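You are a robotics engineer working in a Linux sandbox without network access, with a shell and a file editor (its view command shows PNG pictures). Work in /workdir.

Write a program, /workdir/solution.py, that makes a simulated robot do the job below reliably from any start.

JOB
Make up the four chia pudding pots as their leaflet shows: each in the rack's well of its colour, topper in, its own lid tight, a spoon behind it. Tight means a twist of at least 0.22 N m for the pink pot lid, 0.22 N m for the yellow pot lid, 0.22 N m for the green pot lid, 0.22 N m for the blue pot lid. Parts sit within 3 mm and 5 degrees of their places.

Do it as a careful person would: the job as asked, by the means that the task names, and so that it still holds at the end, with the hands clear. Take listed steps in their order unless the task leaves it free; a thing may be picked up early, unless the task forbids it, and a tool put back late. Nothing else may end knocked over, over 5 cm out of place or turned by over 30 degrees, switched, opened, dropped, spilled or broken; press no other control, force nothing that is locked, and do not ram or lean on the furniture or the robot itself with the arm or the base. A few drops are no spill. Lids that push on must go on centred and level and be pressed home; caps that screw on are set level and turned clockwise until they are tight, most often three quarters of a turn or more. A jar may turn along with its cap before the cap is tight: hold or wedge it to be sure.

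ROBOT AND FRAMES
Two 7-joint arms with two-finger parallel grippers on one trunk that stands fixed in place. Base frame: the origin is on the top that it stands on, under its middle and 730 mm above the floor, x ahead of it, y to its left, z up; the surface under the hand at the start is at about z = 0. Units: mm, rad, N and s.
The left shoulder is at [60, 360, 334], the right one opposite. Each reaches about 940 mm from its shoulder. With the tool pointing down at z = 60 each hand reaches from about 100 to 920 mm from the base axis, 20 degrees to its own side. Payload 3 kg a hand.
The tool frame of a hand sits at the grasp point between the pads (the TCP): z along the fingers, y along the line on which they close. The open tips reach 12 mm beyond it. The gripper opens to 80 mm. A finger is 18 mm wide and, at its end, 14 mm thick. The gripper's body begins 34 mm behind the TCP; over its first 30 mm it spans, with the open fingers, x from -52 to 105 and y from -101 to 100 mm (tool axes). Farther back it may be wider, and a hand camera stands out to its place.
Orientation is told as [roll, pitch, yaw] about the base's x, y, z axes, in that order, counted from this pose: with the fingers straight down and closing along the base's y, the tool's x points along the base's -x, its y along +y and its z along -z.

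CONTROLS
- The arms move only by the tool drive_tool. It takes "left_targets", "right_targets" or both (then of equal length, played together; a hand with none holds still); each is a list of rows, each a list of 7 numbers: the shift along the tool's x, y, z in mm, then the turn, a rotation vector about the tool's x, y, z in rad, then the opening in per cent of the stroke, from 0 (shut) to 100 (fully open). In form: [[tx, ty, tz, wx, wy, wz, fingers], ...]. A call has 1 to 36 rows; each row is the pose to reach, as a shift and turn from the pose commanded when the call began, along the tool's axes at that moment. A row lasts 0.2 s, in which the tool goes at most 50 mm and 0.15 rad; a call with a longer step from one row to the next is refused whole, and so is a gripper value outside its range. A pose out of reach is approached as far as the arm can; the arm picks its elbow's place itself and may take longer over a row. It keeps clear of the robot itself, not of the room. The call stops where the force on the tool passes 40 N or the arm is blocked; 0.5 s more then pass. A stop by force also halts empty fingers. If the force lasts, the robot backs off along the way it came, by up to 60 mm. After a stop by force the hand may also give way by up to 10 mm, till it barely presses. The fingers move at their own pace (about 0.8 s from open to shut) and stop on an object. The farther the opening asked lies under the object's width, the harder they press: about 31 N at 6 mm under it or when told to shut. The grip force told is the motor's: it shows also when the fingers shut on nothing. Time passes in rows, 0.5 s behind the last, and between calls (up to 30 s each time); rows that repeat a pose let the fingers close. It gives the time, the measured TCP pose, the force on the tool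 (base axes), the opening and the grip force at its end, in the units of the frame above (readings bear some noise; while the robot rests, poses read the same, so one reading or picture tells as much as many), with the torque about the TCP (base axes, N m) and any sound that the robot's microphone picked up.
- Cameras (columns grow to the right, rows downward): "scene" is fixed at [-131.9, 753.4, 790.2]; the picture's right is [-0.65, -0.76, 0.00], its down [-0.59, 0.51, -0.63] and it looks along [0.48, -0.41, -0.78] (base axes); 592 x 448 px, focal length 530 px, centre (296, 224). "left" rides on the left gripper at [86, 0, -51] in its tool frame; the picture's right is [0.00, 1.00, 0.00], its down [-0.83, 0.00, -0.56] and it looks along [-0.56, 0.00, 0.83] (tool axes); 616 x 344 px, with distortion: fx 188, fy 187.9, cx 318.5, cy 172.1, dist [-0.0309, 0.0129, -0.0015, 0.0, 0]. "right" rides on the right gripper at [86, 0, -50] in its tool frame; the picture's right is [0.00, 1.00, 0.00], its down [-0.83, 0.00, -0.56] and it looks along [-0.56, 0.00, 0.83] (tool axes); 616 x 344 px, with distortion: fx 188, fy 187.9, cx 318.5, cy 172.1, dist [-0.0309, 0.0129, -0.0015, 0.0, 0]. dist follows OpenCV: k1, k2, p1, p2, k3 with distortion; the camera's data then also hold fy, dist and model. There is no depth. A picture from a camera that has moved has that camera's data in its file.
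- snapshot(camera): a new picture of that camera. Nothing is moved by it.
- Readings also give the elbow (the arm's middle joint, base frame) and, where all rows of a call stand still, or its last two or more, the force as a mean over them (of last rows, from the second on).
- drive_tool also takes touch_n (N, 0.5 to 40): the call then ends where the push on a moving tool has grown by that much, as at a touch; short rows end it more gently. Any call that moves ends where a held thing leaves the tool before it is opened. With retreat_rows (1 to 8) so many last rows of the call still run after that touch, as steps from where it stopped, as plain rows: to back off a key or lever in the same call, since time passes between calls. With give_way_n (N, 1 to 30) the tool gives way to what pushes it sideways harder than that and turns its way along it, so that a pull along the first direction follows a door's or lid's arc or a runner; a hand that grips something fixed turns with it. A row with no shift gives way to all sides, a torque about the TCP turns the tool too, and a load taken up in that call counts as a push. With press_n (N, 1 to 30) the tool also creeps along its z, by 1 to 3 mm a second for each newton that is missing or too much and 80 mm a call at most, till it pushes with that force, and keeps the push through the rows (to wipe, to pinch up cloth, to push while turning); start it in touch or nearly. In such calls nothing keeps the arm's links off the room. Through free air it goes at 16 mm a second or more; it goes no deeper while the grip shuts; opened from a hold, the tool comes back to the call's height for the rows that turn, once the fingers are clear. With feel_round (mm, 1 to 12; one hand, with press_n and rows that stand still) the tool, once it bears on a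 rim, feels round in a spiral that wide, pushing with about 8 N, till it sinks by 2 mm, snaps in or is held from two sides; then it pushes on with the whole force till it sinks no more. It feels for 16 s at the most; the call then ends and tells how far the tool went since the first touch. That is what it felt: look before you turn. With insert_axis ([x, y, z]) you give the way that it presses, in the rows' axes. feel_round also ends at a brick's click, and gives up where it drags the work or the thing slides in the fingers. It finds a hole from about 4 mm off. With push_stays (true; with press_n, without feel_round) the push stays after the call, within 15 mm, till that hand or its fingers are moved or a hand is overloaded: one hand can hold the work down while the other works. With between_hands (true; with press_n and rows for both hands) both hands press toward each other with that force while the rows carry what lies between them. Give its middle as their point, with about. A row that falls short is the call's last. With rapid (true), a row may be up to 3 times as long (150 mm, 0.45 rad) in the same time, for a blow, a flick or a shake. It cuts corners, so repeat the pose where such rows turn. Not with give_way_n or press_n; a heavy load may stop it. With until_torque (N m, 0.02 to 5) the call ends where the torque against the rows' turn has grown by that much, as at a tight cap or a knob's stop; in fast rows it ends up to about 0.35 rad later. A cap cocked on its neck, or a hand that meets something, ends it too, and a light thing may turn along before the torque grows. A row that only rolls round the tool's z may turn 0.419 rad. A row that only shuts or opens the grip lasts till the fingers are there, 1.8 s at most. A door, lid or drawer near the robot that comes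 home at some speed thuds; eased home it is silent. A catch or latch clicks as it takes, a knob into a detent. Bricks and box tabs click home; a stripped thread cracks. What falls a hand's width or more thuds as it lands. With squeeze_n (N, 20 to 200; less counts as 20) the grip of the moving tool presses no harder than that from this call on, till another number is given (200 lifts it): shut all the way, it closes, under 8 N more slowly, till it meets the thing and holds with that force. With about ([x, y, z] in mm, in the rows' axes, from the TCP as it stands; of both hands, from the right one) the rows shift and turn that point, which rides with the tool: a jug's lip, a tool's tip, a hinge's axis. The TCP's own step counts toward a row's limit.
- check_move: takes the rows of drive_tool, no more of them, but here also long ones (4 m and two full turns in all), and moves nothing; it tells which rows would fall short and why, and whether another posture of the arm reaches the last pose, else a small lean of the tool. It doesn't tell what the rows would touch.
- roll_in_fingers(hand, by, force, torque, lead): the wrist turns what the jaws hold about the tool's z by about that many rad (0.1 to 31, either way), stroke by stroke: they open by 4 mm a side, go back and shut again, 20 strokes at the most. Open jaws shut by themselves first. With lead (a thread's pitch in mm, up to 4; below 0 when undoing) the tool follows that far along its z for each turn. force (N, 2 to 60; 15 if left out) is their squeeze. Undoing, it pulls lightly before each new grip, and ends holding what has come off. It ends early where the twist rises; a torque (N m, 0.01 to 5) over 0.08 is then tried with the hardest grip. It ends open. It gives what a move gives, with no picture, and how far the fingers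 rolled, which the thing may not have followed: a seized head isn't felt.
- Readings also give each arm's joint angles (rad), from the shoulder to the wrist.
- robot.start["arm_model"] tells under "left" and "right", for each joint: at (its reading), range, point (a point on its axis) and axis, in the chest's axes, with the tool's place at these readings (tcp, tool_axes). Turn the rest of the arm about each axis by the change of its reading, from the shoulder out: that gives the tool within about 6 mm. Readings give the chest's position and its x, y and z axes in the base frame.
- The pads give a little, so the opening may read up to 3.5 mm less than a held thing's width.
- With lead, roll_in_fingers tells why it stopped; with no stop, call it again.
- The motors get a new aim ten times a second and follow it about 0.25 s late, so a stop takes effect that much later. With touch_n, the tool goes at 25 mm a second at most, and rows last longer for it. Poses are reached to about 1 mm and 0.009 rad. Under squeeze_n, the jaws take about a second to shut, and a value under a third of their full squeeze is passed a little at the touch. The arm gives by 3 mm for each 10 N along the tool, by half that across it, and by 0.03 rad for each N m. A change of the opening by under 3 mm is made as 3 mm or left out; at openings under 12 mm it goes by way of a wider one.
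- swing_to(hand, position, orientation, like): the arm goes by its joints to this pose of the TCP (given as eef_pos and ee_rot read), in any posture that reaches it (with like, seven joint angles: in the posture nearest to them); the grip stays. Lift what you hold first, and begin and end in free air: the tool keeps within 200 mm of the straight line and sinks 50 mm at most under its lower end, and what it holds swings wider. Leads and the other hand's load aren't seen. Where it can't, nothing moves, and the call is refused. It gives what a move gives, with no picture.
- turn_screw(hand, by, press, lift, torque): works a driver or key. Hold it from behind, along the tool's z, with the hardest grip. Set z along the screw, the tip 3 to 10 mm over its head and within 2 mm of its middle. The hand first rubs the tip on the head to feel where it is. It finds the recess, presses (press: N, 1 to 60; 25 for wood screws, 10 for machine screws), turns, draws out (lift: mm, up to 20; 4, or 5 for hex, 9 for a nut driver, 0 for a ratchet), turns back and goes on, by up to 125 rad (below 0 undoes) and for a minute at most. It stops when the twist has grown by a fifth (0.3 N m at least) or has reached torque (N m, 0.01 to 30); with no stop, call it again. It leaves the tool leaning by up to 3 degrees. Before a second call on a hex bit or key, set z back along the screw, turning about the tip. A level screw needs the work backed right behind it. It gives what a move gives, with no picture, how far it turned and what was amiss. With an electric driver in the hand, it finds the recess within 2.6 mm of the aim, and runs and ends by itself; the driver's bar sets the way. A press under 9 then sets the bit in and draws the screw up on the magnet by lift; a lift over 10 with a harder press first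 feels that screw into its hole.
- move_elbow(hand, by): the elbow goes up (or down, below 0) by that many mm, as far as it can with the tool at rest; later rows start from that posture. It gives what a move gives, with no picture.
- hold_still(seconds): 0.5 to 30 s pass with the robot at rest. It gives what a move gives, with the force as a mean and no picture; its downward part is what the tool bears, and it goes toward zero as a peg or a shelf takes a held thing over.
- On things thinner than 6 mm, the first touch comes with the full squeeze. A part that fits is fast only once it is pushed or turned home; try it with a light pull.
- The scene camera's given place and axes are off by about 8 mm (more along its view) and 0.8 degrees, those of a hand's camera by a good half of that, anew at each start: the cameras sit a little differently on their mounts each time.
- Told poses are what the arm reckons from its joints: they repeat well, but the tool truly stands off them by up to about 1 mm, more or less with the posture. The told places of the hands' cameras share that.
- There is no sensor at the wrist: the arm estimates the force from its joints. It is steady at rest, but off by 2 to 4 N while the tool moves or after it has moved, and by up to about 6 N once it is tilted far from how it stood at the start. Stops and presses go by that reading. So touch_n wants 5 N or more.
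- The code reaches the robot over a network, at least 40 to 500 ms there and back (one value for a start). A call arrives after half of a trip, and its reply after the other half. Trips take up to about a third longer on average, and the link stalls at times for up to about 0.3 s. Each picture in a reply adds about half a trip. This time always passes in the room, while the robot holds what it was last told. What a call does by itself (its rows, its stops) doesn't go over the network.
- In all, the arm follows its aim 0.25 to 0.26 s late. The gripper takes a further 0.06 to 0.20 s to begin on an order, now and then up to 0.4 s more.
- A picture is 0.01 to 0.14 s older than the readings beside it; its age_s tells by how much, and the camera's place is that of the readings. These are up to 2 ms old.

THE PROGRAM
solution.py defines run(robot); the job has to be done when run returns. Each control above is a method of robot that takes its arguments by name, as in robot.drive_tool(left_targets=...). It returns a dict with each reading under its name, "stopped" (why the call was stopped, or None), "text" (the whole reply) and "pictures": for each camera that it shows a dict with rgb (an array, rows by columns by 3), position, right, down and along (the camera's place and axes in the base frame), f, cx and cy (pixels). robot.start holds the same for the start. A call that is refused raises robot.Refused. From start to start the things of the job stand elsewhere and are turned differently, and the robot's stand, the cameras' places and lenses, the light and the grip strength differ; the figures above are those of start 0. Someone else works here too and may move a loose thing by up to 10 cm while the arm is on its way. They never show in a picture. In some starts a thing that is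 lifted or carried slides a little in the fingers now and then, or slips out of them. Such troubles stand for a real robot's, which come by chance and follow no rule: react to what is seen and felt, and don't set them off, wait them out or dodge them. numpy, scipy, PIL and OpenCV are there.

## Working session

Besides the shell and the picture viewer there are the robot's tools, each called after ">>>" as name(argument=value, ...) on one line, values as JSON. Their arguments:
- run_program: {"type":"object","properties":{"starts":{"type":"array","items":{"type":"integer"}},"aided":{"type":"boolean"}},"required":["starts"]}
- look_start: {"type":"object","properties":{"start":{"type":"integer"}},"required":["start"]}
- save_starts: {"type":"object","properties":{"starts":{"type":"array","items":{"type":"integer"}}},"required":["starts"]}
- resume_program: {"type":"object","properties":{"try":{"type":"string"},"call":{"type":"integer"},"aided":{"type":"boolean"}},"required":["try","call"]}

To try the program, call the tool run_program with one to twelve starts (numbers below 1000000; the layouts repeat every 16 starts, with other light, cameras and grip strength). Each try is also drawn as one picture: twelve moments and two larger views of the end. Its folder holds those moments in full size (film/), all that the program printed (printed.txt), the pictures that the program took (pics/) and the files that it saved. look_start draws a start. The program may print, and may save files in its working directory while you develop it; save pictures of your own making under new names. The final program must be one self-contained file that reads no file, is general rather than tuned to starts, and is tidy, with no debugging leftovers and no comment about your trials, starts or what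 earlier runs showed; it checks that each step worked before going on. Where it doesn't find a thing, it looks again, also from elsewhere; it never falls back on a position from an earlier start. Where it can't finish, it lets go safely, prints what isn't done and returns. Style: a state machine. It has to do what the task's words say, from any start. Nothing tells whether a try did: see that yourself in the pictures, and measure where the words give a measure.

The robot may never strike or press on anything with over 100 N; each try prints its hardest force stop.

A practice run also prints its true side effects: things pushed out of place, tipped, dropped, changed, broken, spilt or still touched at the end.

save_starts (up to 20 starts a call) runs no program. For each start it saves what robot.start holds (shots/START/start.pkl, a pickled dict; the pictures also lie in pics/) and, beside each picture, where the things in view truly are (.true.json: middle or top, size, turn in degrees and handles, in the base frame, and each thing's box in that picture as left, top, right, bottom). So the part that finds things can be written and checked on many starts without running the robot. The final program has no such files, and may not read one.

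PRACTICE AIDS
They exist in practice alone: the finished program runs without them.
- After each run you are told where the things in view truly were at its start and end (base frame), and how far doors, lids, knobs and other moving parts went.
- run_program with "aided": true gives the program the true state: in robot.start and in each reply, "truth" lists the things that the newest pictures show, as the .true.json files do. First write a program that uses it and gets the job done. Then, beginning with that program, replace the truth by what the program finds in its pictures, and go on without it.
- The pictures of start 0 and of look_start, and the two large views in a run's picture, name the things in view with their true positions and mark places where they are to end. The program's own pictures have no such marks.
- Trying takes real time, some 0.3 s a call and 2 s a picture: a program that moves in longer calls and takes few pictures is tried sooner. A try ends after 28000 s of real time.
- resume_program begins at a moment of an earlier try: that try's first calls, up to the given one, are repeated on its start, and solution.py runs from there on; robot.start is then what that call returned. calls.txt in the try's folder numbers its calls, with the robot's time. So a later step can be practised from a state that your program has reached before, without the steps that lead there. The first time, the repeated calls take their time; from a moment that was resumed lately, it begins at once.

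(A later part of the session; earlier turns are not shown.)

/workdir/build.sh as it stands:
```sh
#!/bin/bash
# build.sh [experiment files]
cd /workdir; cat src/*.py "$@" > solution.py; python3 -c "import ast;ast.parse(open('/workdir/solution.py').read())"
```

View /workdir/v/a.png

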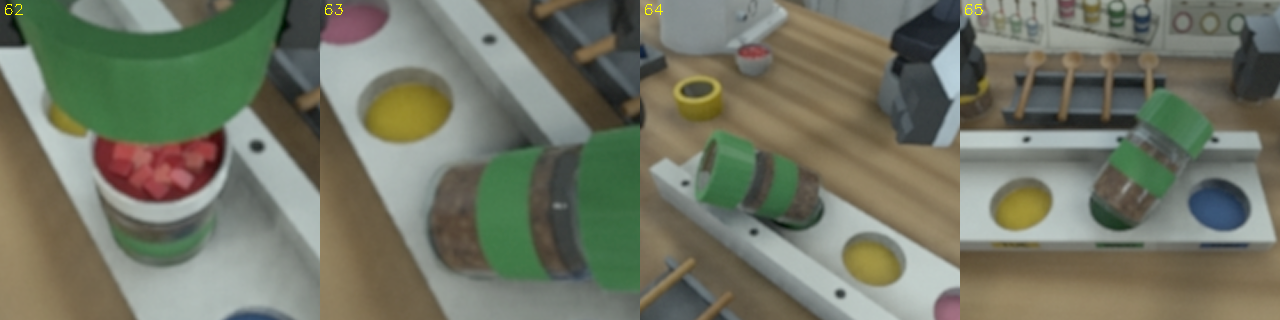

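```bash
cd /workdir && cat src/a_geom.py src/b_arm.py
```

```text
"""Make up four chia pudding pots: pots into the rack, toppers in, lids tight, spoons behind.

Units are mm, rad and N, in the robot's base frame. A hand's orientation is given as a yaw about
the vertical and a lean about its closing axis (above 0 the fingers point to the camera's side).
"""
import copy
import math
from dataclasses import dataclass, replace
from enum import Enum, auto
from functools import lru_cache
from itertools import islice, product

import cv2
import numpy as np
from scipy import ndimage
from scipy.spatial import Delaunay
from scipy.spatial.transform import Rotation

rad = math.radians
UP = np.array([0.0, 0.0, 1.0])
FINGERS_DOWN = np.diag([-1.0, 1.0, -1.0])


class Trouble(Exception):
    """A step did not work; the text says how."""


# ---------------------------------------------------------------------------------------------
# Geometry
# ---------------------------------------------------------------------------------------------

def vec(*values):
    return np.array(values, float)


def at_height(point, z):
    return vec(point[0], point[1], z)


def norm(v):
    return math.sqrt(v @ v)


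def unit(v):
    return v / max(norm(v), 1e-9)


def wrap(angle):
    return (angle + math.pi) % math.tau - math.pi


def ramp(value, middle, width):
    return np.clip((value - middle) / width + 0.5, 0, 1)


def heading(angle):
    return vec(math.cos(angle), math.sin(angle), 0.0)


def rot_z(a):
    c, s = math.cos(a), math.sin(a)
    return np.array([[c, -s, 0], [s, c, 0], [0, 0, 1]])


def rot_y(a):
    c, s = math.cos(a), math.sin(a)
    return np.array([[c, 0, s], [0, 1, 0], [-s, 0, c]])


def rot_vec(w):
    return Rotation.from_rotvec(w).as_matrix()


def turn_between(a, b):
    """The rotation vector, in the axes of a, that turns orientation a into b."""
    return Rotation.from_matrix(a.T @ b).as_rotvec()


def attitude(yaw, lean=0.0):
    return rot_z(yaw) @ rot_y(lean) @ FINGERS_DOWN


def yaw_of(axes, axis=0):
    return math.atan2(axes[1, axis], axes[0, axis])


def tilt_of(axes):
    return math.acos(max(-1, min(axes[2, 2], 1)))


def yaw_and_lean(axes):
    yaw = math.atan2(-axes[0, 1], axes[1, 1])
    return yaw, math.atan2(-axes[:, 2] @ heading(yaw), -axes[2, 2])


# ---------------------------------------------------------------------------------------------
# Arms
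# ---------------------------------------------------------------------------------------------

UPPER_ARM, FOREARM, FOREARM_BEND = 326.6, 392.8, 0.2116
WRIST_TO_TCP, WRIST_OFFSET = 207.0, 88.0
WRIST_NEAREST, WRIST_FARTHEST, ELBOW_ROOM, MOST_INTRUSION = 209.0, 705.0, 340.0, 140.0
ROLL_RANGE = (-3.45, 1.9)
HOME_BEARING, HOME_JOINTS = rad(60), [-1.05, -0.8, 0.0, 2.6, 0.0, 1.35, 0.0]
ROW_SHIFT, ROW_TURN, ROWS_PER_CALL = 40.0, 0.13, 36
FULL_OPENING, TOUCH, STIFFNESS = 80.0, 7.0, 2.6

# A finger in two parts, as corners (outward from the pad's face, along the tool's z).
FINGER_PARTS = (((0, 13), (15, 13), (0, -10), (15, -10)), ((3, -8), (16, -6), (28, -21), (28, -37), (12, -37)))


def straight(start, end, shift=ROW_SHIFT):
    """The poses, a row apart, that lead from one (point, axes) pose to another."""
    (p0, a0), (p1, a1) = start, end
    w = turn_between(a0, a1)
    n = max(1, math.ceil(norm(p1 - p0) / shift), math.ceil(norm(w) / ROW_TURN))
    return [(p0 + (p1 - p0) * k / n, a0 @ rot_vec(w * k / n)) for k in range(1, n + 1)]


class Arm:
    """One arm: its last readings, what it can reach, and its moves."""

    def __init__(self, robot, side):
        self.robot, self.side = robot, side
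        self.readings = robot.start
        self.shoulder = vec(*robot.start["chest position"]) + robot.start["arm_model"][side]["point"][0]
        self.outward = 1 if side == "left" else -1
        self.home = at_height(self.shoulder + 320 * heading(self.outward * HOME_BEARING), 400)
        self.opening = self.width
        self.camera = Camera(self)

    def read(self, name):
        return np.array(self.readings[f"{self.side}_{name}"], float)

    @property
    def place(self):
        return self.read("eef_pos")

    @property
    def axes(self):
        return Rotation.from_euler("xyz", self.read("ee_rot")).as_matrix() @ FINGERS_DOWN

    @property
    def pose(self):
        return self.place, self.axes

    @property
    def width(self):
        return float(self.read("grip_width"))

    @property
    def force(self):
        return self.read("ft_force")

    def bearing(self, point):
        return math.atan2(point[1] - self.shoulder[1], point[0] - self.shoulder[0])

    def radius(self, point):
        return norm(point[:2] - self.shoulder[:2])

    def swivel(self, point, yaw):
        """The yaw relative to the arm's bearing, on the turn that the last joint can make."""
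        middle = self.outward * sum(ROLL_RANGE) / 2
        return middle + wrap(yaw - self.bearing(point) - middle)

    def margin(self, point, axes):
        """How far inside the reach a pose lies with the elbow up, in mm; below 0 it is outside."""
        along = axes[:, 2]
        flange = point - WRIST_TO_TCP * along - self.shoulder
        forearm = unit(at_height(flange, 0))
        forward = along[2] * forearm - (along @ forearm) * UP
        for _ in range(4):
            offset = unit(forearm - (forearm @ along) * along)
            offset *= math.copysign(1, -offset @ forward)
            wrist = flange - WRIST_OFFSET * offset
            span = norm(wrist)
            cosine = (FOREARM ** 2 + span ** 2 - UPPER_ARM ** 2) / (2 * FOREARM * span)
            dip = math.acos(max(-1, min(cosine, 1))) - FOREARM_BEND - math.asin(wrist[2] / span)
            forearm = math.cos(dip) * unit(at_height(wrist, 0)) - math.sin(dip) * UP
        roll = self.outward * math.atan2(-offset @ axes[:, 1], -offset @ axes[:, 0])
        middle, half = sum(ROLL_RANGE) / 2, (ROLL_RANGE[1] - ROLL_RANGE[0]) / 2
        bend = math.atan2(forearm @ offset, forearm @ along)
        return min(span - WRIST_NEAREST, WRIST_FARTHEST - span, MOST_INTRUSION - self.intrusion(point, axes),
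                   100 * (half - abs(wrap(roll - middle))), 100 * (bend + 0.4), 100 * (2.95 - bend))

    def intrusion(self, point, axes):
        """How far the wrist is inside the room that is best left to the other arm's shoulder."""
        wrist = point - WRIST_TO_TCP * axes[:, 2]
        return max(0.0, ELBOW_ROOM - norm((wrist - self.shoulder * (1, -1, 1))[:2]))

    def within_reach(self, point, axes):
        """The point, moved along its radius toward the middle of the reach as far as needed."""
        step = heading(self.bearing(point)) * math.copysign(6, 500 - self.radius(point))
        tries = [point + k * step for k in range(40)]
        return next((moved for moved in tries if self.margin(moved, axes) > 4), point)

    def arc(self, start, point, yaw, lean, height, lane):
        """Poses that lead from a pose up to a height, round the shoulder, and down to a point.

        With a lane the hand goes to that x first, and keeps to it while it crosses and turns.
        """
        place, (yaw0, lean0) = start[0], yaw_and_lean(start[1])
        swivel0 = self.swivel(place, yaw0)
        if norm(place - self.place) < 1:
            roll = self.outward * self.read("joint angles")[6]
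            swivel0 = roll + wrap(swivel0 - roll)
        first = vec(self.bearing(place), self.radius(place), max(height, place[2]), swivel0, lean0)
        last = vec(self.bearing(point), self.radius(point), max(height, point[2]), self.swivel(point, yaw), lean)
        level = []
        for share in np.linspace(0, 1, 41):
            bearing, radius, z, swivel, tilt = first + (last - first) * (ramp(share, 0.5, 0.6) if lane else share)
            axes = attitude(bearing + swivel, tilt)
            passed = at_height(self.shoulder + radius * heading(bearing), z)
            if lane:
                passed[0] += (lane - passed[0]) * min(1.0, 5 * share, 5 * (1 - share))
            level.append((self.within_reach(passed, axes), axes))
        across = level[:1]
        for pose, following in zip(level[1:], level[2:] + [None]):
            if following is None or len(straight(across[-1], following)) > 1:
                across += straight(across[-1], pose)
        return straight(start, level[0]), across[1:], straight(level[-1], (point, attitude(yaw, lean)))

    def rows(self, poses):
        """Poses as rows, whose turns run on smoothly beyond half a turn."""
        place, axes = self.pose
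        percent = float(np.clip(100 * self.opening / FULL_OPENING, 0, 100))
        rows, last = [], np.zeros(3)
        for point, turned in poses:
            turn = turn_between(axes, turned)
            last = min((turn + k * math.tau * unit(turn) for k in (0, -1, 1)), key=lambda w: norm(w - last))
            rows.append([*map(float, axes.T @ (point - place)), *map(float, last), percent])
        return {f"{self.side}_targets": rows}

    def can_follow(self, before, way, after):
        some = way[::-math.ceil(len(way) / (ROWS_PER_CALL - len(before) - len(after)))][::-1]
        return "fall short" not in self.robot.check_move(**self.rows([*before, *some, *after]))["text"]

    def send(self, poses, **options):
        self.readings = self.robot.drive_tool(**self.rows(poses), **options)
        return self.readings["stopped"]

    def follow(self, poses, **options):
        """Go through (point, axes) poses. Gives the reason if the arm was stopped on the way."""
        left = poses[:1] + [row for pair in zip(poses, poses[1:]) for row in straight(*pair)] + poses[-1:]
        while left:
            rows = straight(self.pose, left[0]) + left[1:]
            rows, left = rows[:ROWS_PER_CALL], rows[ROWS_PER_CALL:]
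            stopped = self.send(rows, **options)
            if not stopped and not self.is_at(*rows[-1], 6, 0.08):
                stopped = self.send(straight(self.pose, rows[-1]) + rows[-1:], **options)
            if stopped:
                return stopped
            if not self.is_at(*rows[-1], 6, 0.08):
                raise Trouble(f"the {self.side} arm cannot go on")
        return None

    def is_at(self, point, axes, shift, turn):
        return norm((self.place - point) * (1, 1, 0.5)) < shift and norm(turn_between(self.axes, axes)) < turn

    def move(self, poses):
        stopped = self.follow(poses)
        if stopped:
            raise Trouble(f"the {self.side} arm was stopped on its way ({stopped})")

    def move_to(self, point, axes=None):
        self.move([(point, self.axes if axes is None else axes)])

    def settle_at(self, point, axes, shift=0.5):
        for _ in range(3):
            if not self.is_at(point, axes, shift, 0.016 * shift):
                self.move_to(point, axes)

    def feel_to(self, point, axes, touch=TOUCH):
        """Go gently toward a point. Tells whether something was met on the way."""
        return bool(self.follow(straight(self.pose, (point, axes), 4.5), touch_n=touch))

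    def is_barred(self, point, axes, touch=TOUCH):
        """Feel toward a point. Tells whether something is in the way: one touch may be the joints' friction."""
        for _ in range(3):
            last = self.place
            if not self.feel_to(point, axes, touch) or norm(self.place - point) < 2.5:
                return False
        return norm(self.place - last) < 2 or self.feel_to(point, axes, touch)

    def stay(self, rows, **options):
        return self.send([self.pose] * rows, **options)

    def pressing(self, push):
        """The options of a call in which the tool presses straight down."""
        return {"press_n": push, "insert_axis": [float(value) for value in self.axes.T @ -UP]}

    def ease_off(self):
        """Take back the way by which the arm has given under a downward push."""
        if self.force[2] > 4:
            self.send([(self.place + (self.force[2] - 2) / STIFFNESS * UP, self.axes)] * 2)

    def spin(self, angle, **options):
        """Turn about the vertical through the TCP. Gives the reason if the turn was stopped."""
        place, axes = self.pose
        count = math.ceil(abs(angle) / ROW_TURN)
        return self.send([(place, rot_z(angle * k / count) @ axes) for k in range(1, count + 1)], **options)

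    def travel(self, way):
        """Follow a route, and bring the elbow back up if it has wandered to the side."""
        self.move(way)
        if abs(self.read("joint angles")[2]) > 0.3:
            self.readings = self.robot.move_elbow(hand=self.side, by=300)

    def arrives(self, way):
        """Try a route, if there is one. Tells whether the hand has come to its end."""
        try:
            if way:
                self.travel(way)
        except Trouble as trouble:
            print(f"Going another way: {trouble}")
            return False
        return bool(way)

    def swing_home(self):
        """Rise and go by the joints to the parking place, into a posture with the elbow up."""
        self.move_to(self.within_reach(at_height(self.place, max(self.place[2], 300)), self.axes))
        self.readings = self.robot.swing_to(hand=self.side, position=self.home.tolist(), like=HOME_JOINTS,
                                            orientation=[0.0, 0.0, self.bearing(self.home)])

    def set_opening(self, opening):
        self.opening = opening
        self.stay(2)

    def strip_off(self):
        """Sink a little, so that a thing that clings to an open finger stays on what it stands on."""
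        self.feel_to(self.place - 4 * UP, self.axes)

    def close_on(self, width, name):
        self.set_opening(0)
        if abs(self.width - width) > 3:
            raise Trouble(f"the fingers closed to {self.width:.0f} mm instead of on the {name}")
```

```bash
cd /workdir && cat src/d_shapes.py
```

```text
# ---------------------------------------------------------------------------------------------
# The things of the job. A shape's origin is the middle of its foot.
# ---------------------------------------------------------------------------------------------

COLOURS = ("pink", "yellow", "green", "blue")
TOPPING = {"pink": "strawberry", "yellow": "granola", "green": "strawberry", "blue": "granola"}

RACK_DEPTH, RACK_LENGTH, DECK_TOP, RAIL_TOP, RAIL_FRONT = 102.0, 340.0, 20.0, 40.0, 31.0
WELL_X, WELL_PITCH, WELL_RADIUS, WELL_FLOOR = -15.0, 86.0, 27.2, 5.2
HOLE_X, HOLE_RADIUS = 41.0, 4.1
POT_RADIUS, POT_HEIGHT, BAND_FOOT, BAND_TOP = 27.1, 78.0, 29.3, 51.4
TOPPER_RADIUS, TOPPER_HEIGHT, TOPPER_RIM, TOPPING_TOP = 26.0, 25.5, 25.2, 18.0
PLUG_RADIUS, PLUG_HEIGHT, TOPPING_RADIUS = 22.0, 12.7, 23.5
LID_RADIUS, LID_HEIGHT, LID_TOP_RADIUS, LID_WINDOW = 29.45, 27.5, 28.65, 21.65
THREAD_TURN, THREAD_DEPTH = rad(450), 5.0
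COMB_LENGTH, COMB_FLOOR, RIDGE_X, RIDGE_TOP, RIDGE_WIDTH = 180.0, 3.5, 30.7, 20.0, 6.0
SPOON_LENGTH, HANDLE_RADIUS, BOWL_LENGTH, BOWL_WIDTH, BOWL_RIM = 120.0, 3.95, 36.5, 24.0, 2.1
SPOON_PITCH, SPOON_FOOT, SPOON_REST = 46.0, -45.0, 19.5


def spokes(count):
    angles = (np.arange(count) + 0.5) * math.tau / count
    return np.stack([np.cos(angles), np.sin(angles), np.zeros(count)], -1)


def circle(centre, radius, inward, cue, count=72):
    """A level circle whose cue lies 'inside', 'outside', 'above' or 'below' it."""
    out = spokes(count)
    sides = {"inside": -out, "outside": out, "above": out * 0 + UP, "below": out * 0 - UP}
    return Edge(centre + radius * out, np.cross(UP, out), sides[inward], cue)


def segment(start, end, inward, cue, spacing=3.0):
    count = max(2, int(norm(end - start) / spacing))
    points = start + np.linspace(0.06, 0.94, count)[:, None] * (end - start)
    return Edge(points, np.tile(unit(end - start), (count, 1)), np.tile(inward, (count, 1)), cue)


def facing(edge, eye):
    """For a circle about the z axis: the cosine at which the wall under each point faces the eye."""
    sight = (eye - edge.points)[:, :2]
    out = edge.points[:, :2] / np.linalg.norm(edge.points[:, :2], axis=1, keepdims=True)
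    return (sight * out).sum(1) / np.linalg.norm(sight, axis=1)


def flanks(radius, foot, top, eye, cue):
    """The two lines that bound a cylinder about the z axis, as the eye sees it."""
    away = norm(eye[:2])
    if away < radius + 0.25 * abs(eye[2] - top):
        return []
    outs = [heading(math.atan2(eye[1], eye[0]) + side * math.acos(radius / away)) for side in (-1, 1)]
    return [segment(radius * out + foot * UP, radius * out + top * UP, -out, cue, 1.5) for out in outs]


def brim(radius, z, outward, eye, cue):
    """What the upper (outward 1) or lower (-1) edge of a cylinder about the z axis adds to its outline."""
    in_view = (eye[2] - z) * outward > 0
    ring = circle(z * UP, radius, "inside" if in_view else "below" if outward > 0 else "above", cue)
    return ring.where(facing(ring, eye) < -0.1 if in_view else facing(ring, eye) > 0.15)


def seen_through(edge, eye, centre, radius):
    """The part of an edge for which the line of sight passes through a level disc."""
    passing = edge.points + (eye - edge.points) * (centre[2] - edge.points[:, 2:]) / (eye[2] - edge.points[:, 2:])
    return edge.where(np.linalg.norm(passing - centre, axis=1) < radius)


def hollow(centre, radius, floor, top, eye, cue):
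    """The outline of what can be seen of a round hollow's floor."""
    return [seen_through(circle(at_height(centre, z), radius, "inside", cue, 48), eye, at_height(centre, other),
                         radius - 1.5) for z, other in ((top, floor), (floor, top))]


def block_outline(front, back, half_length, top, eye, cue, sides):
    """A block's outline against the table: the foot of each side in view, else its top edge."""
    edges = []
    walls = {"f": (vec(front, -half_length, 0), vec(front, half_length, 0), vec(-1, 0, 0)),
             "b": (vec(back, -half_length, 0), vec(back, half_length, 0), vec(1, 0, 0)),
             "l": (vec(front, half_length, 0), vec(back, half_length, 0), vec(0, 1, 0)),
             "r": (vec(front, -half_length, 0), vec(back, -half_length, 0), vec(0, -1, 0))}
    for start, end, out in (walls[side] for side in sides):
        beyond = (eye - start) @ out / max(eye[2], 1)
        if beyond > 0.25:
            edges.append(segment(start, end, UP, cue, 4))
        elif beyond < -0.02:
            edges.append(segment(start + top * UP, end + top * UP, -out, cue, 4))
    return edges


def hidden(points, eye, foot, radius, height):
    """Which of some points an upright cylinder hides from an eye above it."""
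    start, sight = points - foot, eye - points
    nearest = -(start * sight)[:, :2].sum(1) / (sight[:, :2] ** 2).sum(1)
    share = np.clip(nearest, np.maximum(-start[:, 2], 0) / sight[:, 2], (height - start[:, 2]) / sight[:, 2])
    return (share >= 0) & (np.linalg.norm((start + share[:, None] * sight)[:, :2], axis=1) < radius)


def from_rectangle(x, y, depth, length):
    return np.maximum(np.abs(x) - depth / 2, np.abs(y) - length / 2)


@dataclass
class Block:
    """Room that is taken, from the table up to a top: a rectangle, grown by a radius."""
    place: np.ndarray
    top: float
    radius: float = 0.0
    half: tuple = (0.0, 0.0)
    yaw: float = 0.0

    def distance(self, points):
        c, s = math.cos(self.yaw), math.sin(self.yaw)
        x, y = points[..., 0] - self.place[0], points[..., 1] - self.place[1]
        x, y = np.abs(c * x + s * y) - self.half[0], np.abs(c * y - s * x) - self.half[1]
        beside = np.hypot(np.maximum(x, 0), np.maximum(y, 0)) + np.minimum(np.maximum(x, y), 0) - self.radius
        above = points[..., 2] - self.top
        return np.hypot(np.maximum(beside, 0), np.maximum(above, 0)) + np.minimum(np.maximum(beside, above), 0)


class Shape:
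    """A thing with a pose.

    outline(eye) gives its edges as seen from a point in its own frame. template(x, y) gives, for
    the coarse search over its turns, (cue, height, distance outside the area that shows the cue at
    that height). Twins are the turns that the template does not tell apart.
    """
    turns, twins, radius = (0.0,), (0.0,), 0.0
    spread, least_support = vec(4, 4, 0, 0, 0, 0), 0.4

    def __init__(self, name):
        self.name, self.place, self.axes = name, np.zeros(3), np.eye(3)

    @property
    def yaw(self):
        return yaw_of(self.axes)

    def point(self, local):
        return self.place + local @ self.axes.T

    def take(self, fit):
        self.place, self.axes = fit.place, fit.axes

    def matches(self, pictures, fit):
        """Whether what has this shape's outline in a fitted pose is also of its kind."""
        return True


class Patch(Shape):
    """A round patch of one colour, whatever it belongs to."""

    def template(self, x, y):
        return [(self.name, 0.0, (np.hypot(x, y) - LID_RADIUS) / 6)]


class Part(Shape):
    """A thing to be put in place.

    It reads a width between the pads and is held with the fingertips so far over its foot. On the
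    way down its foot is guided from the height of entry on, and comes to rest at that of its seat.
    Where it lies astray, any way up, it shows by its patches and is taken at a hold on its axis.
    From a small tilt it settles on its foot by itself.
    """
    height = width = tips = entry = seat = 0.0
    tolerance, rests, holds, settles = 5.0, (0,), (20.0, 25.0), rad(28)
    play, leeway = vec(3, 1.5, 3, 0, 0.04, 0), vec(2, 2, 4, 0.03, 0.03, 0)

    def __init__(self, name, kind):
        super().__init__(name)
        self.kind, self.patches, self.moves, self.astray = kind, [kind], 0, False

    @property
    def middle(self):
        return self.point(self.height / 2 * UP)

    @property
    def upside_down(self):
        return tilt_of(self.axes) > rad(120)

    def extent(self, tilt):
        """How far it reaches above and below its middle when it is tilted."""
        return self.height / 2 * abs(math.cos(tilt)) + self.radius * abs(math.sin(tilt))

    def resting(self, spot, tilt, yaw):
        """Its pose when it rests over a spot, tilted toward a yaw."""
        axes = rot_z(yaw) @ rot_y(tilt)
        return spot + self.extent(tilt) * UP - self.height / 2 * axes[:, 2], axes

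    def rest_on(self, seat):
        self.astray = seat.tilt > self.settles
        self.place, self.axes = self.resting(seat.place, seat.tilt * self.astray, seat.yaw or 0)

    def body(self):
        """Points on its surface, in its own frame."""
        return np.vstack([self.radius * spokes(20) + z * UP for z in np.linspace(0, self.height, 4)])

    def blocks(self):
        tilt = tilt_of(self.axes)
        corner = self.radius * abs(math.cos(tilt))
        return [Block(self.middle, self.middle[2] + self.extent(tilt), corner,
                      (self.height / 2 * math.sin(tilt), self.radius - corner), yaw_of(self.axes, 2))]

    def is_at(self, fit):
        return fit is not None and norm(fit.place - self.place) < 5 and fit.tilt < rad(5)


class Pot(Part):
    radius, height, width = POT_RADIUS, POT_HEIGHT, 53.5
    tips, entry, seat, tolerance = 50.0, DECK_TOP, 6.0, 9.0
    holds, settles = (60.0, 39.0), rad(10)

    def outline(self, eye):
        cue = "rose" if self.kind == "pink" else self.kind  # the pudding's brown bleeds into the pink band
        arcs = [circle(z * UP, POT_RADIUS, side, cue, 96) for z, side in ((BAND_FOOT, "above"), (BAND_TOP, "below"))]
        sides = flanks(POT_RADIUS, BAND_FOOT, BAND_TOP, eye, cue) if self.astray else []
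        return [arc.where(facing(arc, eye) > 0.25) for arc in arcs] + sides

    def matches(self, pictures, fit):
        """The end with the pudding is rosier than the empty neck, where each stands out from the rest."""
        if not self.astray or abs(fit.tilt - math.pi / 2) > rad(30):
            return fit.tilt < math.pi / 2
        ring, leads = (POT_RADIUS - 6) * spokes(48), [0.0]
        for picture in pictures:
            eye = (picture.eye - fit.place) @ fit.axes - POT_HEIGHT / 2 * UP
            near = ring @ unit(at_height(eye, 0)) * np.sign(eye[2])
            ends = ring[near > 16] + 5.5 * UP, ring[near < -16] + (POT_HEIGHT - 5.5) * UP
            pudding, neck = (picture.sample(picture.chroma(), fit.place + end @ fit.axes.T) @ (1, 0.6) for end in ends)
            if len(pudding) and len(neck) and abs(unit(eye)[2]) < 0.75:
                leads.append(np.median(pudding) - np.median(neck))
        return sum(leads) >= 0

    def template(self, x, y):
        outside = np.hypot(x, y) - POT_RADIUS
        return [(self.kind, BAND_FOOT, outside), (self.kind, BAND_TOP, -outside)]


class Topper(Part):
    radius, height, width = TOPPER_RADIUS, TOPPER_HEIGHT, 50.5
    tips, entry, seat = 14.0, 84.0, 71.3

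    def __init__(self, name, kind):
        super().__init__(name, kind)
        self.patches = ["grey", "red" if kind == "strawberry" else "brown"]

    def shows_topping(self, eye):
        return eye[2] - TOPPING_TOP > 0.5 * norm(eye[:2])

    def outline(self, eye):
        if not self.astray:
            return [circle(TOPPER_HEIGHT * UP, TOPPER_RIM, "inside", "ridge")]
        edges = [brim(TOPPER_RADIUS, TOPPER_HEIGHT, 1, eye, "white"), brim(PLUG_RADIUS, 0, -1, eye, "white"),
                 *flanks(TOPPER_RADIUS, PLUG_HEIGHT, TOPPER_HEIGHT, eye, "white")]
        if self.shows_topping(eye):
            edges += hollow(0 * UP, TOPPING_RADIUS, TOPPING_TOP, TOPPER_HEIGHT, eye, self.patches[1])
        return edges

    def matches(self, pictures, fit):
        """It shows its topping, or else its white wall."""
        points = fit.place + (np.vstack([5 * spokes(12), 10 * spokes(12)]) + TOPPING_TOP * UP) @ fit.axes.T
        from_above = [p for p in pictures if not self.astray or self.shows_topping((p.eye - fit.place) @ fit.axes)]
        cue = self.patches[bool(from_above)]
        shown = np.concatenate([p.sample(p.shade(cue), points) for p in from_above or pictures])
        return len(shown) > 0 and shown.mean() > 0.5

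    def template(self, x, y):
        return [(cue, TOPPER_HEIGHT, np.abs(np.hypot(x, y) - TOPPER_RIM) - 2) for cue in ("light", "grey")]


class Lid(Part):
    radius, height, width = LID_RADIUS, LID_HEIGHT, 58.4
    tips, entry, seat, tolerance = 6.0, 97.0, 77.0, 4.0

    def outline(self, eye):
        window = circle(LID_HEIGHT * UP, LID_WINDOW, "outside", self.kind, 48)
        if eye[2] - LID_HEIGHT < 0.2 * norm(eye[:2]):
            window = seen_through(window, eye, 0 * UP, LID_RADIUS - 4)
        return [brim(LID_RADIUS, 0, -1, eye, self.kind), brim(LID_TOP_RADIUS, LID_HEIGHT, 1, eye, self.kind),
                window, *flanks(LID_RADIUS, 0, LID_HEIGHT - 2, eye, self.kind)]

    def matches(self, pictures, fit):
        """It fits no better the other way up."""
        if self.astray or fit.place[2] > 1:
            return True
        flipped = fit_shape(self.outline, pictures, fit.place + LID_HEIGHT * UP, rot_y(math.pi), self.spread)
        return fit.count > 1.04 * flipped.count

    def template(self, x, y):
        r = np.hypot(x, y)
        return [(self.kind, 0.0, r - LID_RADIUS), (self.kind, LID_HEIGHT, r - LID_TOP_RADIUS),
                (self.kind, LID_HEIGHT, LID_WINDOW - r)]


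class Spoon(Part):
    """Its z runs from the handle's end to the bowl, and its hollow faces its -x. In the rail it has no slot."""
    radius, height, width = BOWL_WIDTH / 2, SPOON_LENGTH, 6.9
    entry, seat, tolerance, rests = RAIL_TOP, 29.0, 4.0, (0, 8, 16, 24)
    spread, play = vec(2, 2, 0, 0, 0, 0), vec(0.2, 1.5, 2, 0.02, 0, 0)
    leeway, least_support = vec(2, 2, 4, 0.06, 0.06, 0), 0.55

    def __init__(self, slot):
        super().__init__("spoon", "spoon")
        self.slot = slot

    def stand(self, foot, axes):
        self.slot, self.place, self.axes = None, foot, rot_z(yaw_of(axes))

    def outline(self, eye):
        bowl = spokes(40)
        out = np.stack([0 * bowl[:, 0], bowl[:, 1], bowl[:, 0]], -1)
        size = vec(0, BOWL_WIDTH, BOWL_LENGTH) / 2
        rim = Edge((SPOON_LENGTH - size[2]) * UP + out * size, np.cross(vec(1, 0, 0), out) * size / 15, -out, "any")
        end = circle(0 * UP, HANDLE_RADIUS - 1, "above", "any", 48)
        edges = [*flanks(HANDLE_RADIUS, -3, SPOON_LENGTH - BOWL_LENGTH - 4, eye, "any"), rim.where(bowl[:, 0] > -0.8),
                 end.where(facing(end, eye) * np.sign(eye[2]) > 0.6)]
        return [edge.where(edge.points[:, 2] >= (RAIL_TOP - Pot.seat) * (self.slot is None)) for edge in edges]

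    def body(self):
        return np.array([(0, y, z) for z in np.linspace(0, SPOON_LENGTH, 13) for y in (-4, 4)])

    def blocks(self):
        return [Block(point, point[2] + 4, self.radius if z > SPOON_LENGTH - BOWL_LENGTH else HANDLE_RADIUS)
                for z in np.linspace(4, SPOON_LENGTH - 8, 8) for point in [self.point(z * UP)]]


class Rack(Shape):
    """Its x points from the wells to the spoons' rail, its y to the pink end."""
    turns = np.radians(np.arange(-30, 31, 3))
    spread = vec(8, 8, 0, 0, 0, 0.03)

    def __init__(self):
        super().__init__("rack")
        self.stacks, self.spoons = ({colour: [] for colour in COLOURS} for _ in range(2))

    @staticmethod
    def well(colour):
        return vec(WELL_X, WELL_PITCH * (1.5 - COLOURS.index(colour)), WELL_FLOOR)

    def filling(self, shape, colour):
        """What is in the well, from the pot upward, or in the hole into which a kind of part goes."""
        return (self.spoons if shape is Spoon else self.stacks)[colour]

    def inside(self, colours=COLOURS):
        return [part for colour in colours for part in self.stacks[colour] + self.spoons[colour]]

    def hole(self, colour):
        return vec(HOLE_X, self.well(colour)[1], RAIL_TOP)

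    def seat(self, part, colour):
        """Where a part's foot comes to rest, in the rack's frame."""
        return at_height(self.hole(colour) if isinstance(part, Spoon) else self.well(colour), part.seat)

    def holds_upright(self, fit, colour):
        """Whether a spoon in a fitted pose is all the way down its hole, and does not lean on the hole's wall."""
        bowl = fit.place + fit.axes @ ((SPOON_LENGTH - BOWL_LENGTH / 2) * UP)
        aside = bowl - self.point(self.hole(colour) - vec(BOWL_RIM, 0, 0))
        return fit.place[2] < Pot.seat + 4 and norm(aside[:2]) < 3.3

    def take(self, fit):
        turn = fit.axes @ self.axes.T
        self.place, self.axes = at_height(fit.place, 0), fit.axes
        for colour in COLOURS:
            for part in self.inside([colour]):
                part.place, part.axes = at_height(self.point(self.seat(part, colour)), part.place[2]), turn @ part.axes

    def outline_round(self, focus, radius):
        """The outline function of a part of the rack only."""
        def outline(eye):
            return [edge.where(np.linalg.norm((edge.points - focus)[:, :2], axis=1) < radius)
                    for edge in self.outline(eye)]
        return outline

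    def outline(self, eye):
        edges = block_outline(-RACK_DEPTH / 2, RAIL_FRONT, RACK_LENGTH / 2, DECK_TOP, eye, "white", "flr")
        edges += block_outline(RAIL_FRONT, RACK_DEPTH / 2, RACK_LENGTH / 2, RAIL_TOP, eye, "white", "blr")
        edges += [circle(self.hole(colour), HOLE_RADIUS, "outside", "white", 16) for colour in COLOURS]
        for colour in (c for c in COLOURS if not self.stacks[c]):
            edges += hollow(self.well(colour), WELL_RADIUS, WELL_FLOOR, DECK_TOP, eye, colour)
        for colour, parts in self.stacks.items():
            for part in parts[:2 if len(parts) == 2 else 1]:
                seat = self.seat(part, colour)
                edges += [edge.moved(seat) for edge in part.outline(eye - seat)]
        for colour, part in ((colour, part) for colour in COLOURS for part in self.stacks[colour]):
            body = self.seat(part, colour) - THREAD_DEPTH * UP, part.radius - 1.5, part.height + THREAD_DEPTH
            edges = [edge.where(~hidden(edge.points, eye, *body)) for edge in edges]
        return edges

    def template(self, x, y):
        parts = [("grey", DECK_TOP, from_rectangle(x, y, RACK_DEPTH, RACK_LENGTH))]
        for colour in COLOURS:
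            z = WELL_FLOOR + BAND_FOOT if self.stacks[colour] else (WELL_FLOOR + DECK_TOP) / 2
            parts.append((colour, z, np.hypot(x - WELL_X, y - self.well(colour)[1]) - WELL_RADIUS + 2))
        return parts

    def blocks(self):
        rail = (RACK_DEPTH / 2 - RAIL_FRONT) / 2
        return [Block(self.place, DECK_TOP, 0, (RACK_DEPTH / 2, RACK_LENGTH / 2), self.yaw),
                Block(self.point(vec(RAIL_FRONT + rail, 0, 0)), RAIL_TOP, 0, (rail, RACK_LENGTH / 2), self.yaw)]


class Comb(Shape):
    """The spoons lie across its two ridges, their bowls toward its x."""
    turns = np.radians(np.arange(-45, 46, 3))
    spread = vec(6, 6, 0, 0, 0, 0.05)

    def __init__(self):
        super().__init__("spoon comb")
        self.spoons = [Spoon(slot) for slot in range(4)]

    def take(self, fit):
        super().take(fit)
        for spoon in self.spoons:
            spoon.place = self.point(vec(SPOON_FOOT, SPOON_PITCH * (1.5 - spoon.slot), SPOON_REST))
            spoon.axes = self.axes @ rot_y(math.pi / 2)

    @staticmethod
    def from_handles(y):
        return np.abs(np.abs(np.abs(y) - SPOON_PITCH) - SPOON_PITCH / 2) - HANDLE_RADIUS

    def outline(self, eye):
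        half = COMB_LENGTH / 2
        edges = block_outline(RIDGE_WIDTH - RIDGE_X, RIDGE_X - RIDGE_WIDTH, half, COMB_FLOOR, eye, "slate", "lr")
        for middle in (-RIDGE_X, RIDGE_X):
            for side in (-1, 1):
                x = middle + side * RIDGE_WIDTH / 2
                edge = segment(vec(x, -half, RIDGE_TOP), vec(x, half, RIDGE_TOP), vec(-side, 0, 0), "white")
                edges.append(edge.where(self.from_handles(edge.points[:, 1]) > 5))
        return edges

    def template(self, x, y):
        return [("slate", RIDGE_TOP / 2, from_rectangle(x, y, 2 * RIDGE_X + RIDGE_WIDTH, COMB_LENGTH)),
                ("brown", SPOON_REST, np.where(np.abs(x) < RIDGE_X, self.from_handles(y), np.inf))]

    def blocks(self):
        return [Block(self.point(vec(side * RIDGE_X, 0, 0)), RIDGE_TOP, 0,
                      (RIDGE_WIDTH / 2, COMB_LENGTH / 2), self.yaw) for side in (-1, 1)]
```

```bash
cd /workdir && ./build.sh && wc -l solution.py && grep -n "open(\|pickle\|log(\|truth\|import os\|import sys" solution.py; md5sum solution.py; cp solution.py v/final_v088.py
```

```text
2277 solution.py
344:# Hue ranges (degrees) and least strengths of the colours, in the plane of log(R/G) and log(B/G).
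430:            logs = np.log(self.rgb + 4)
444:                shade = np.log(self.rgb.min(-1) + 4) / math.log(260)
a0d41ca92bb22fbfdb2663722253d336  solution.py
```

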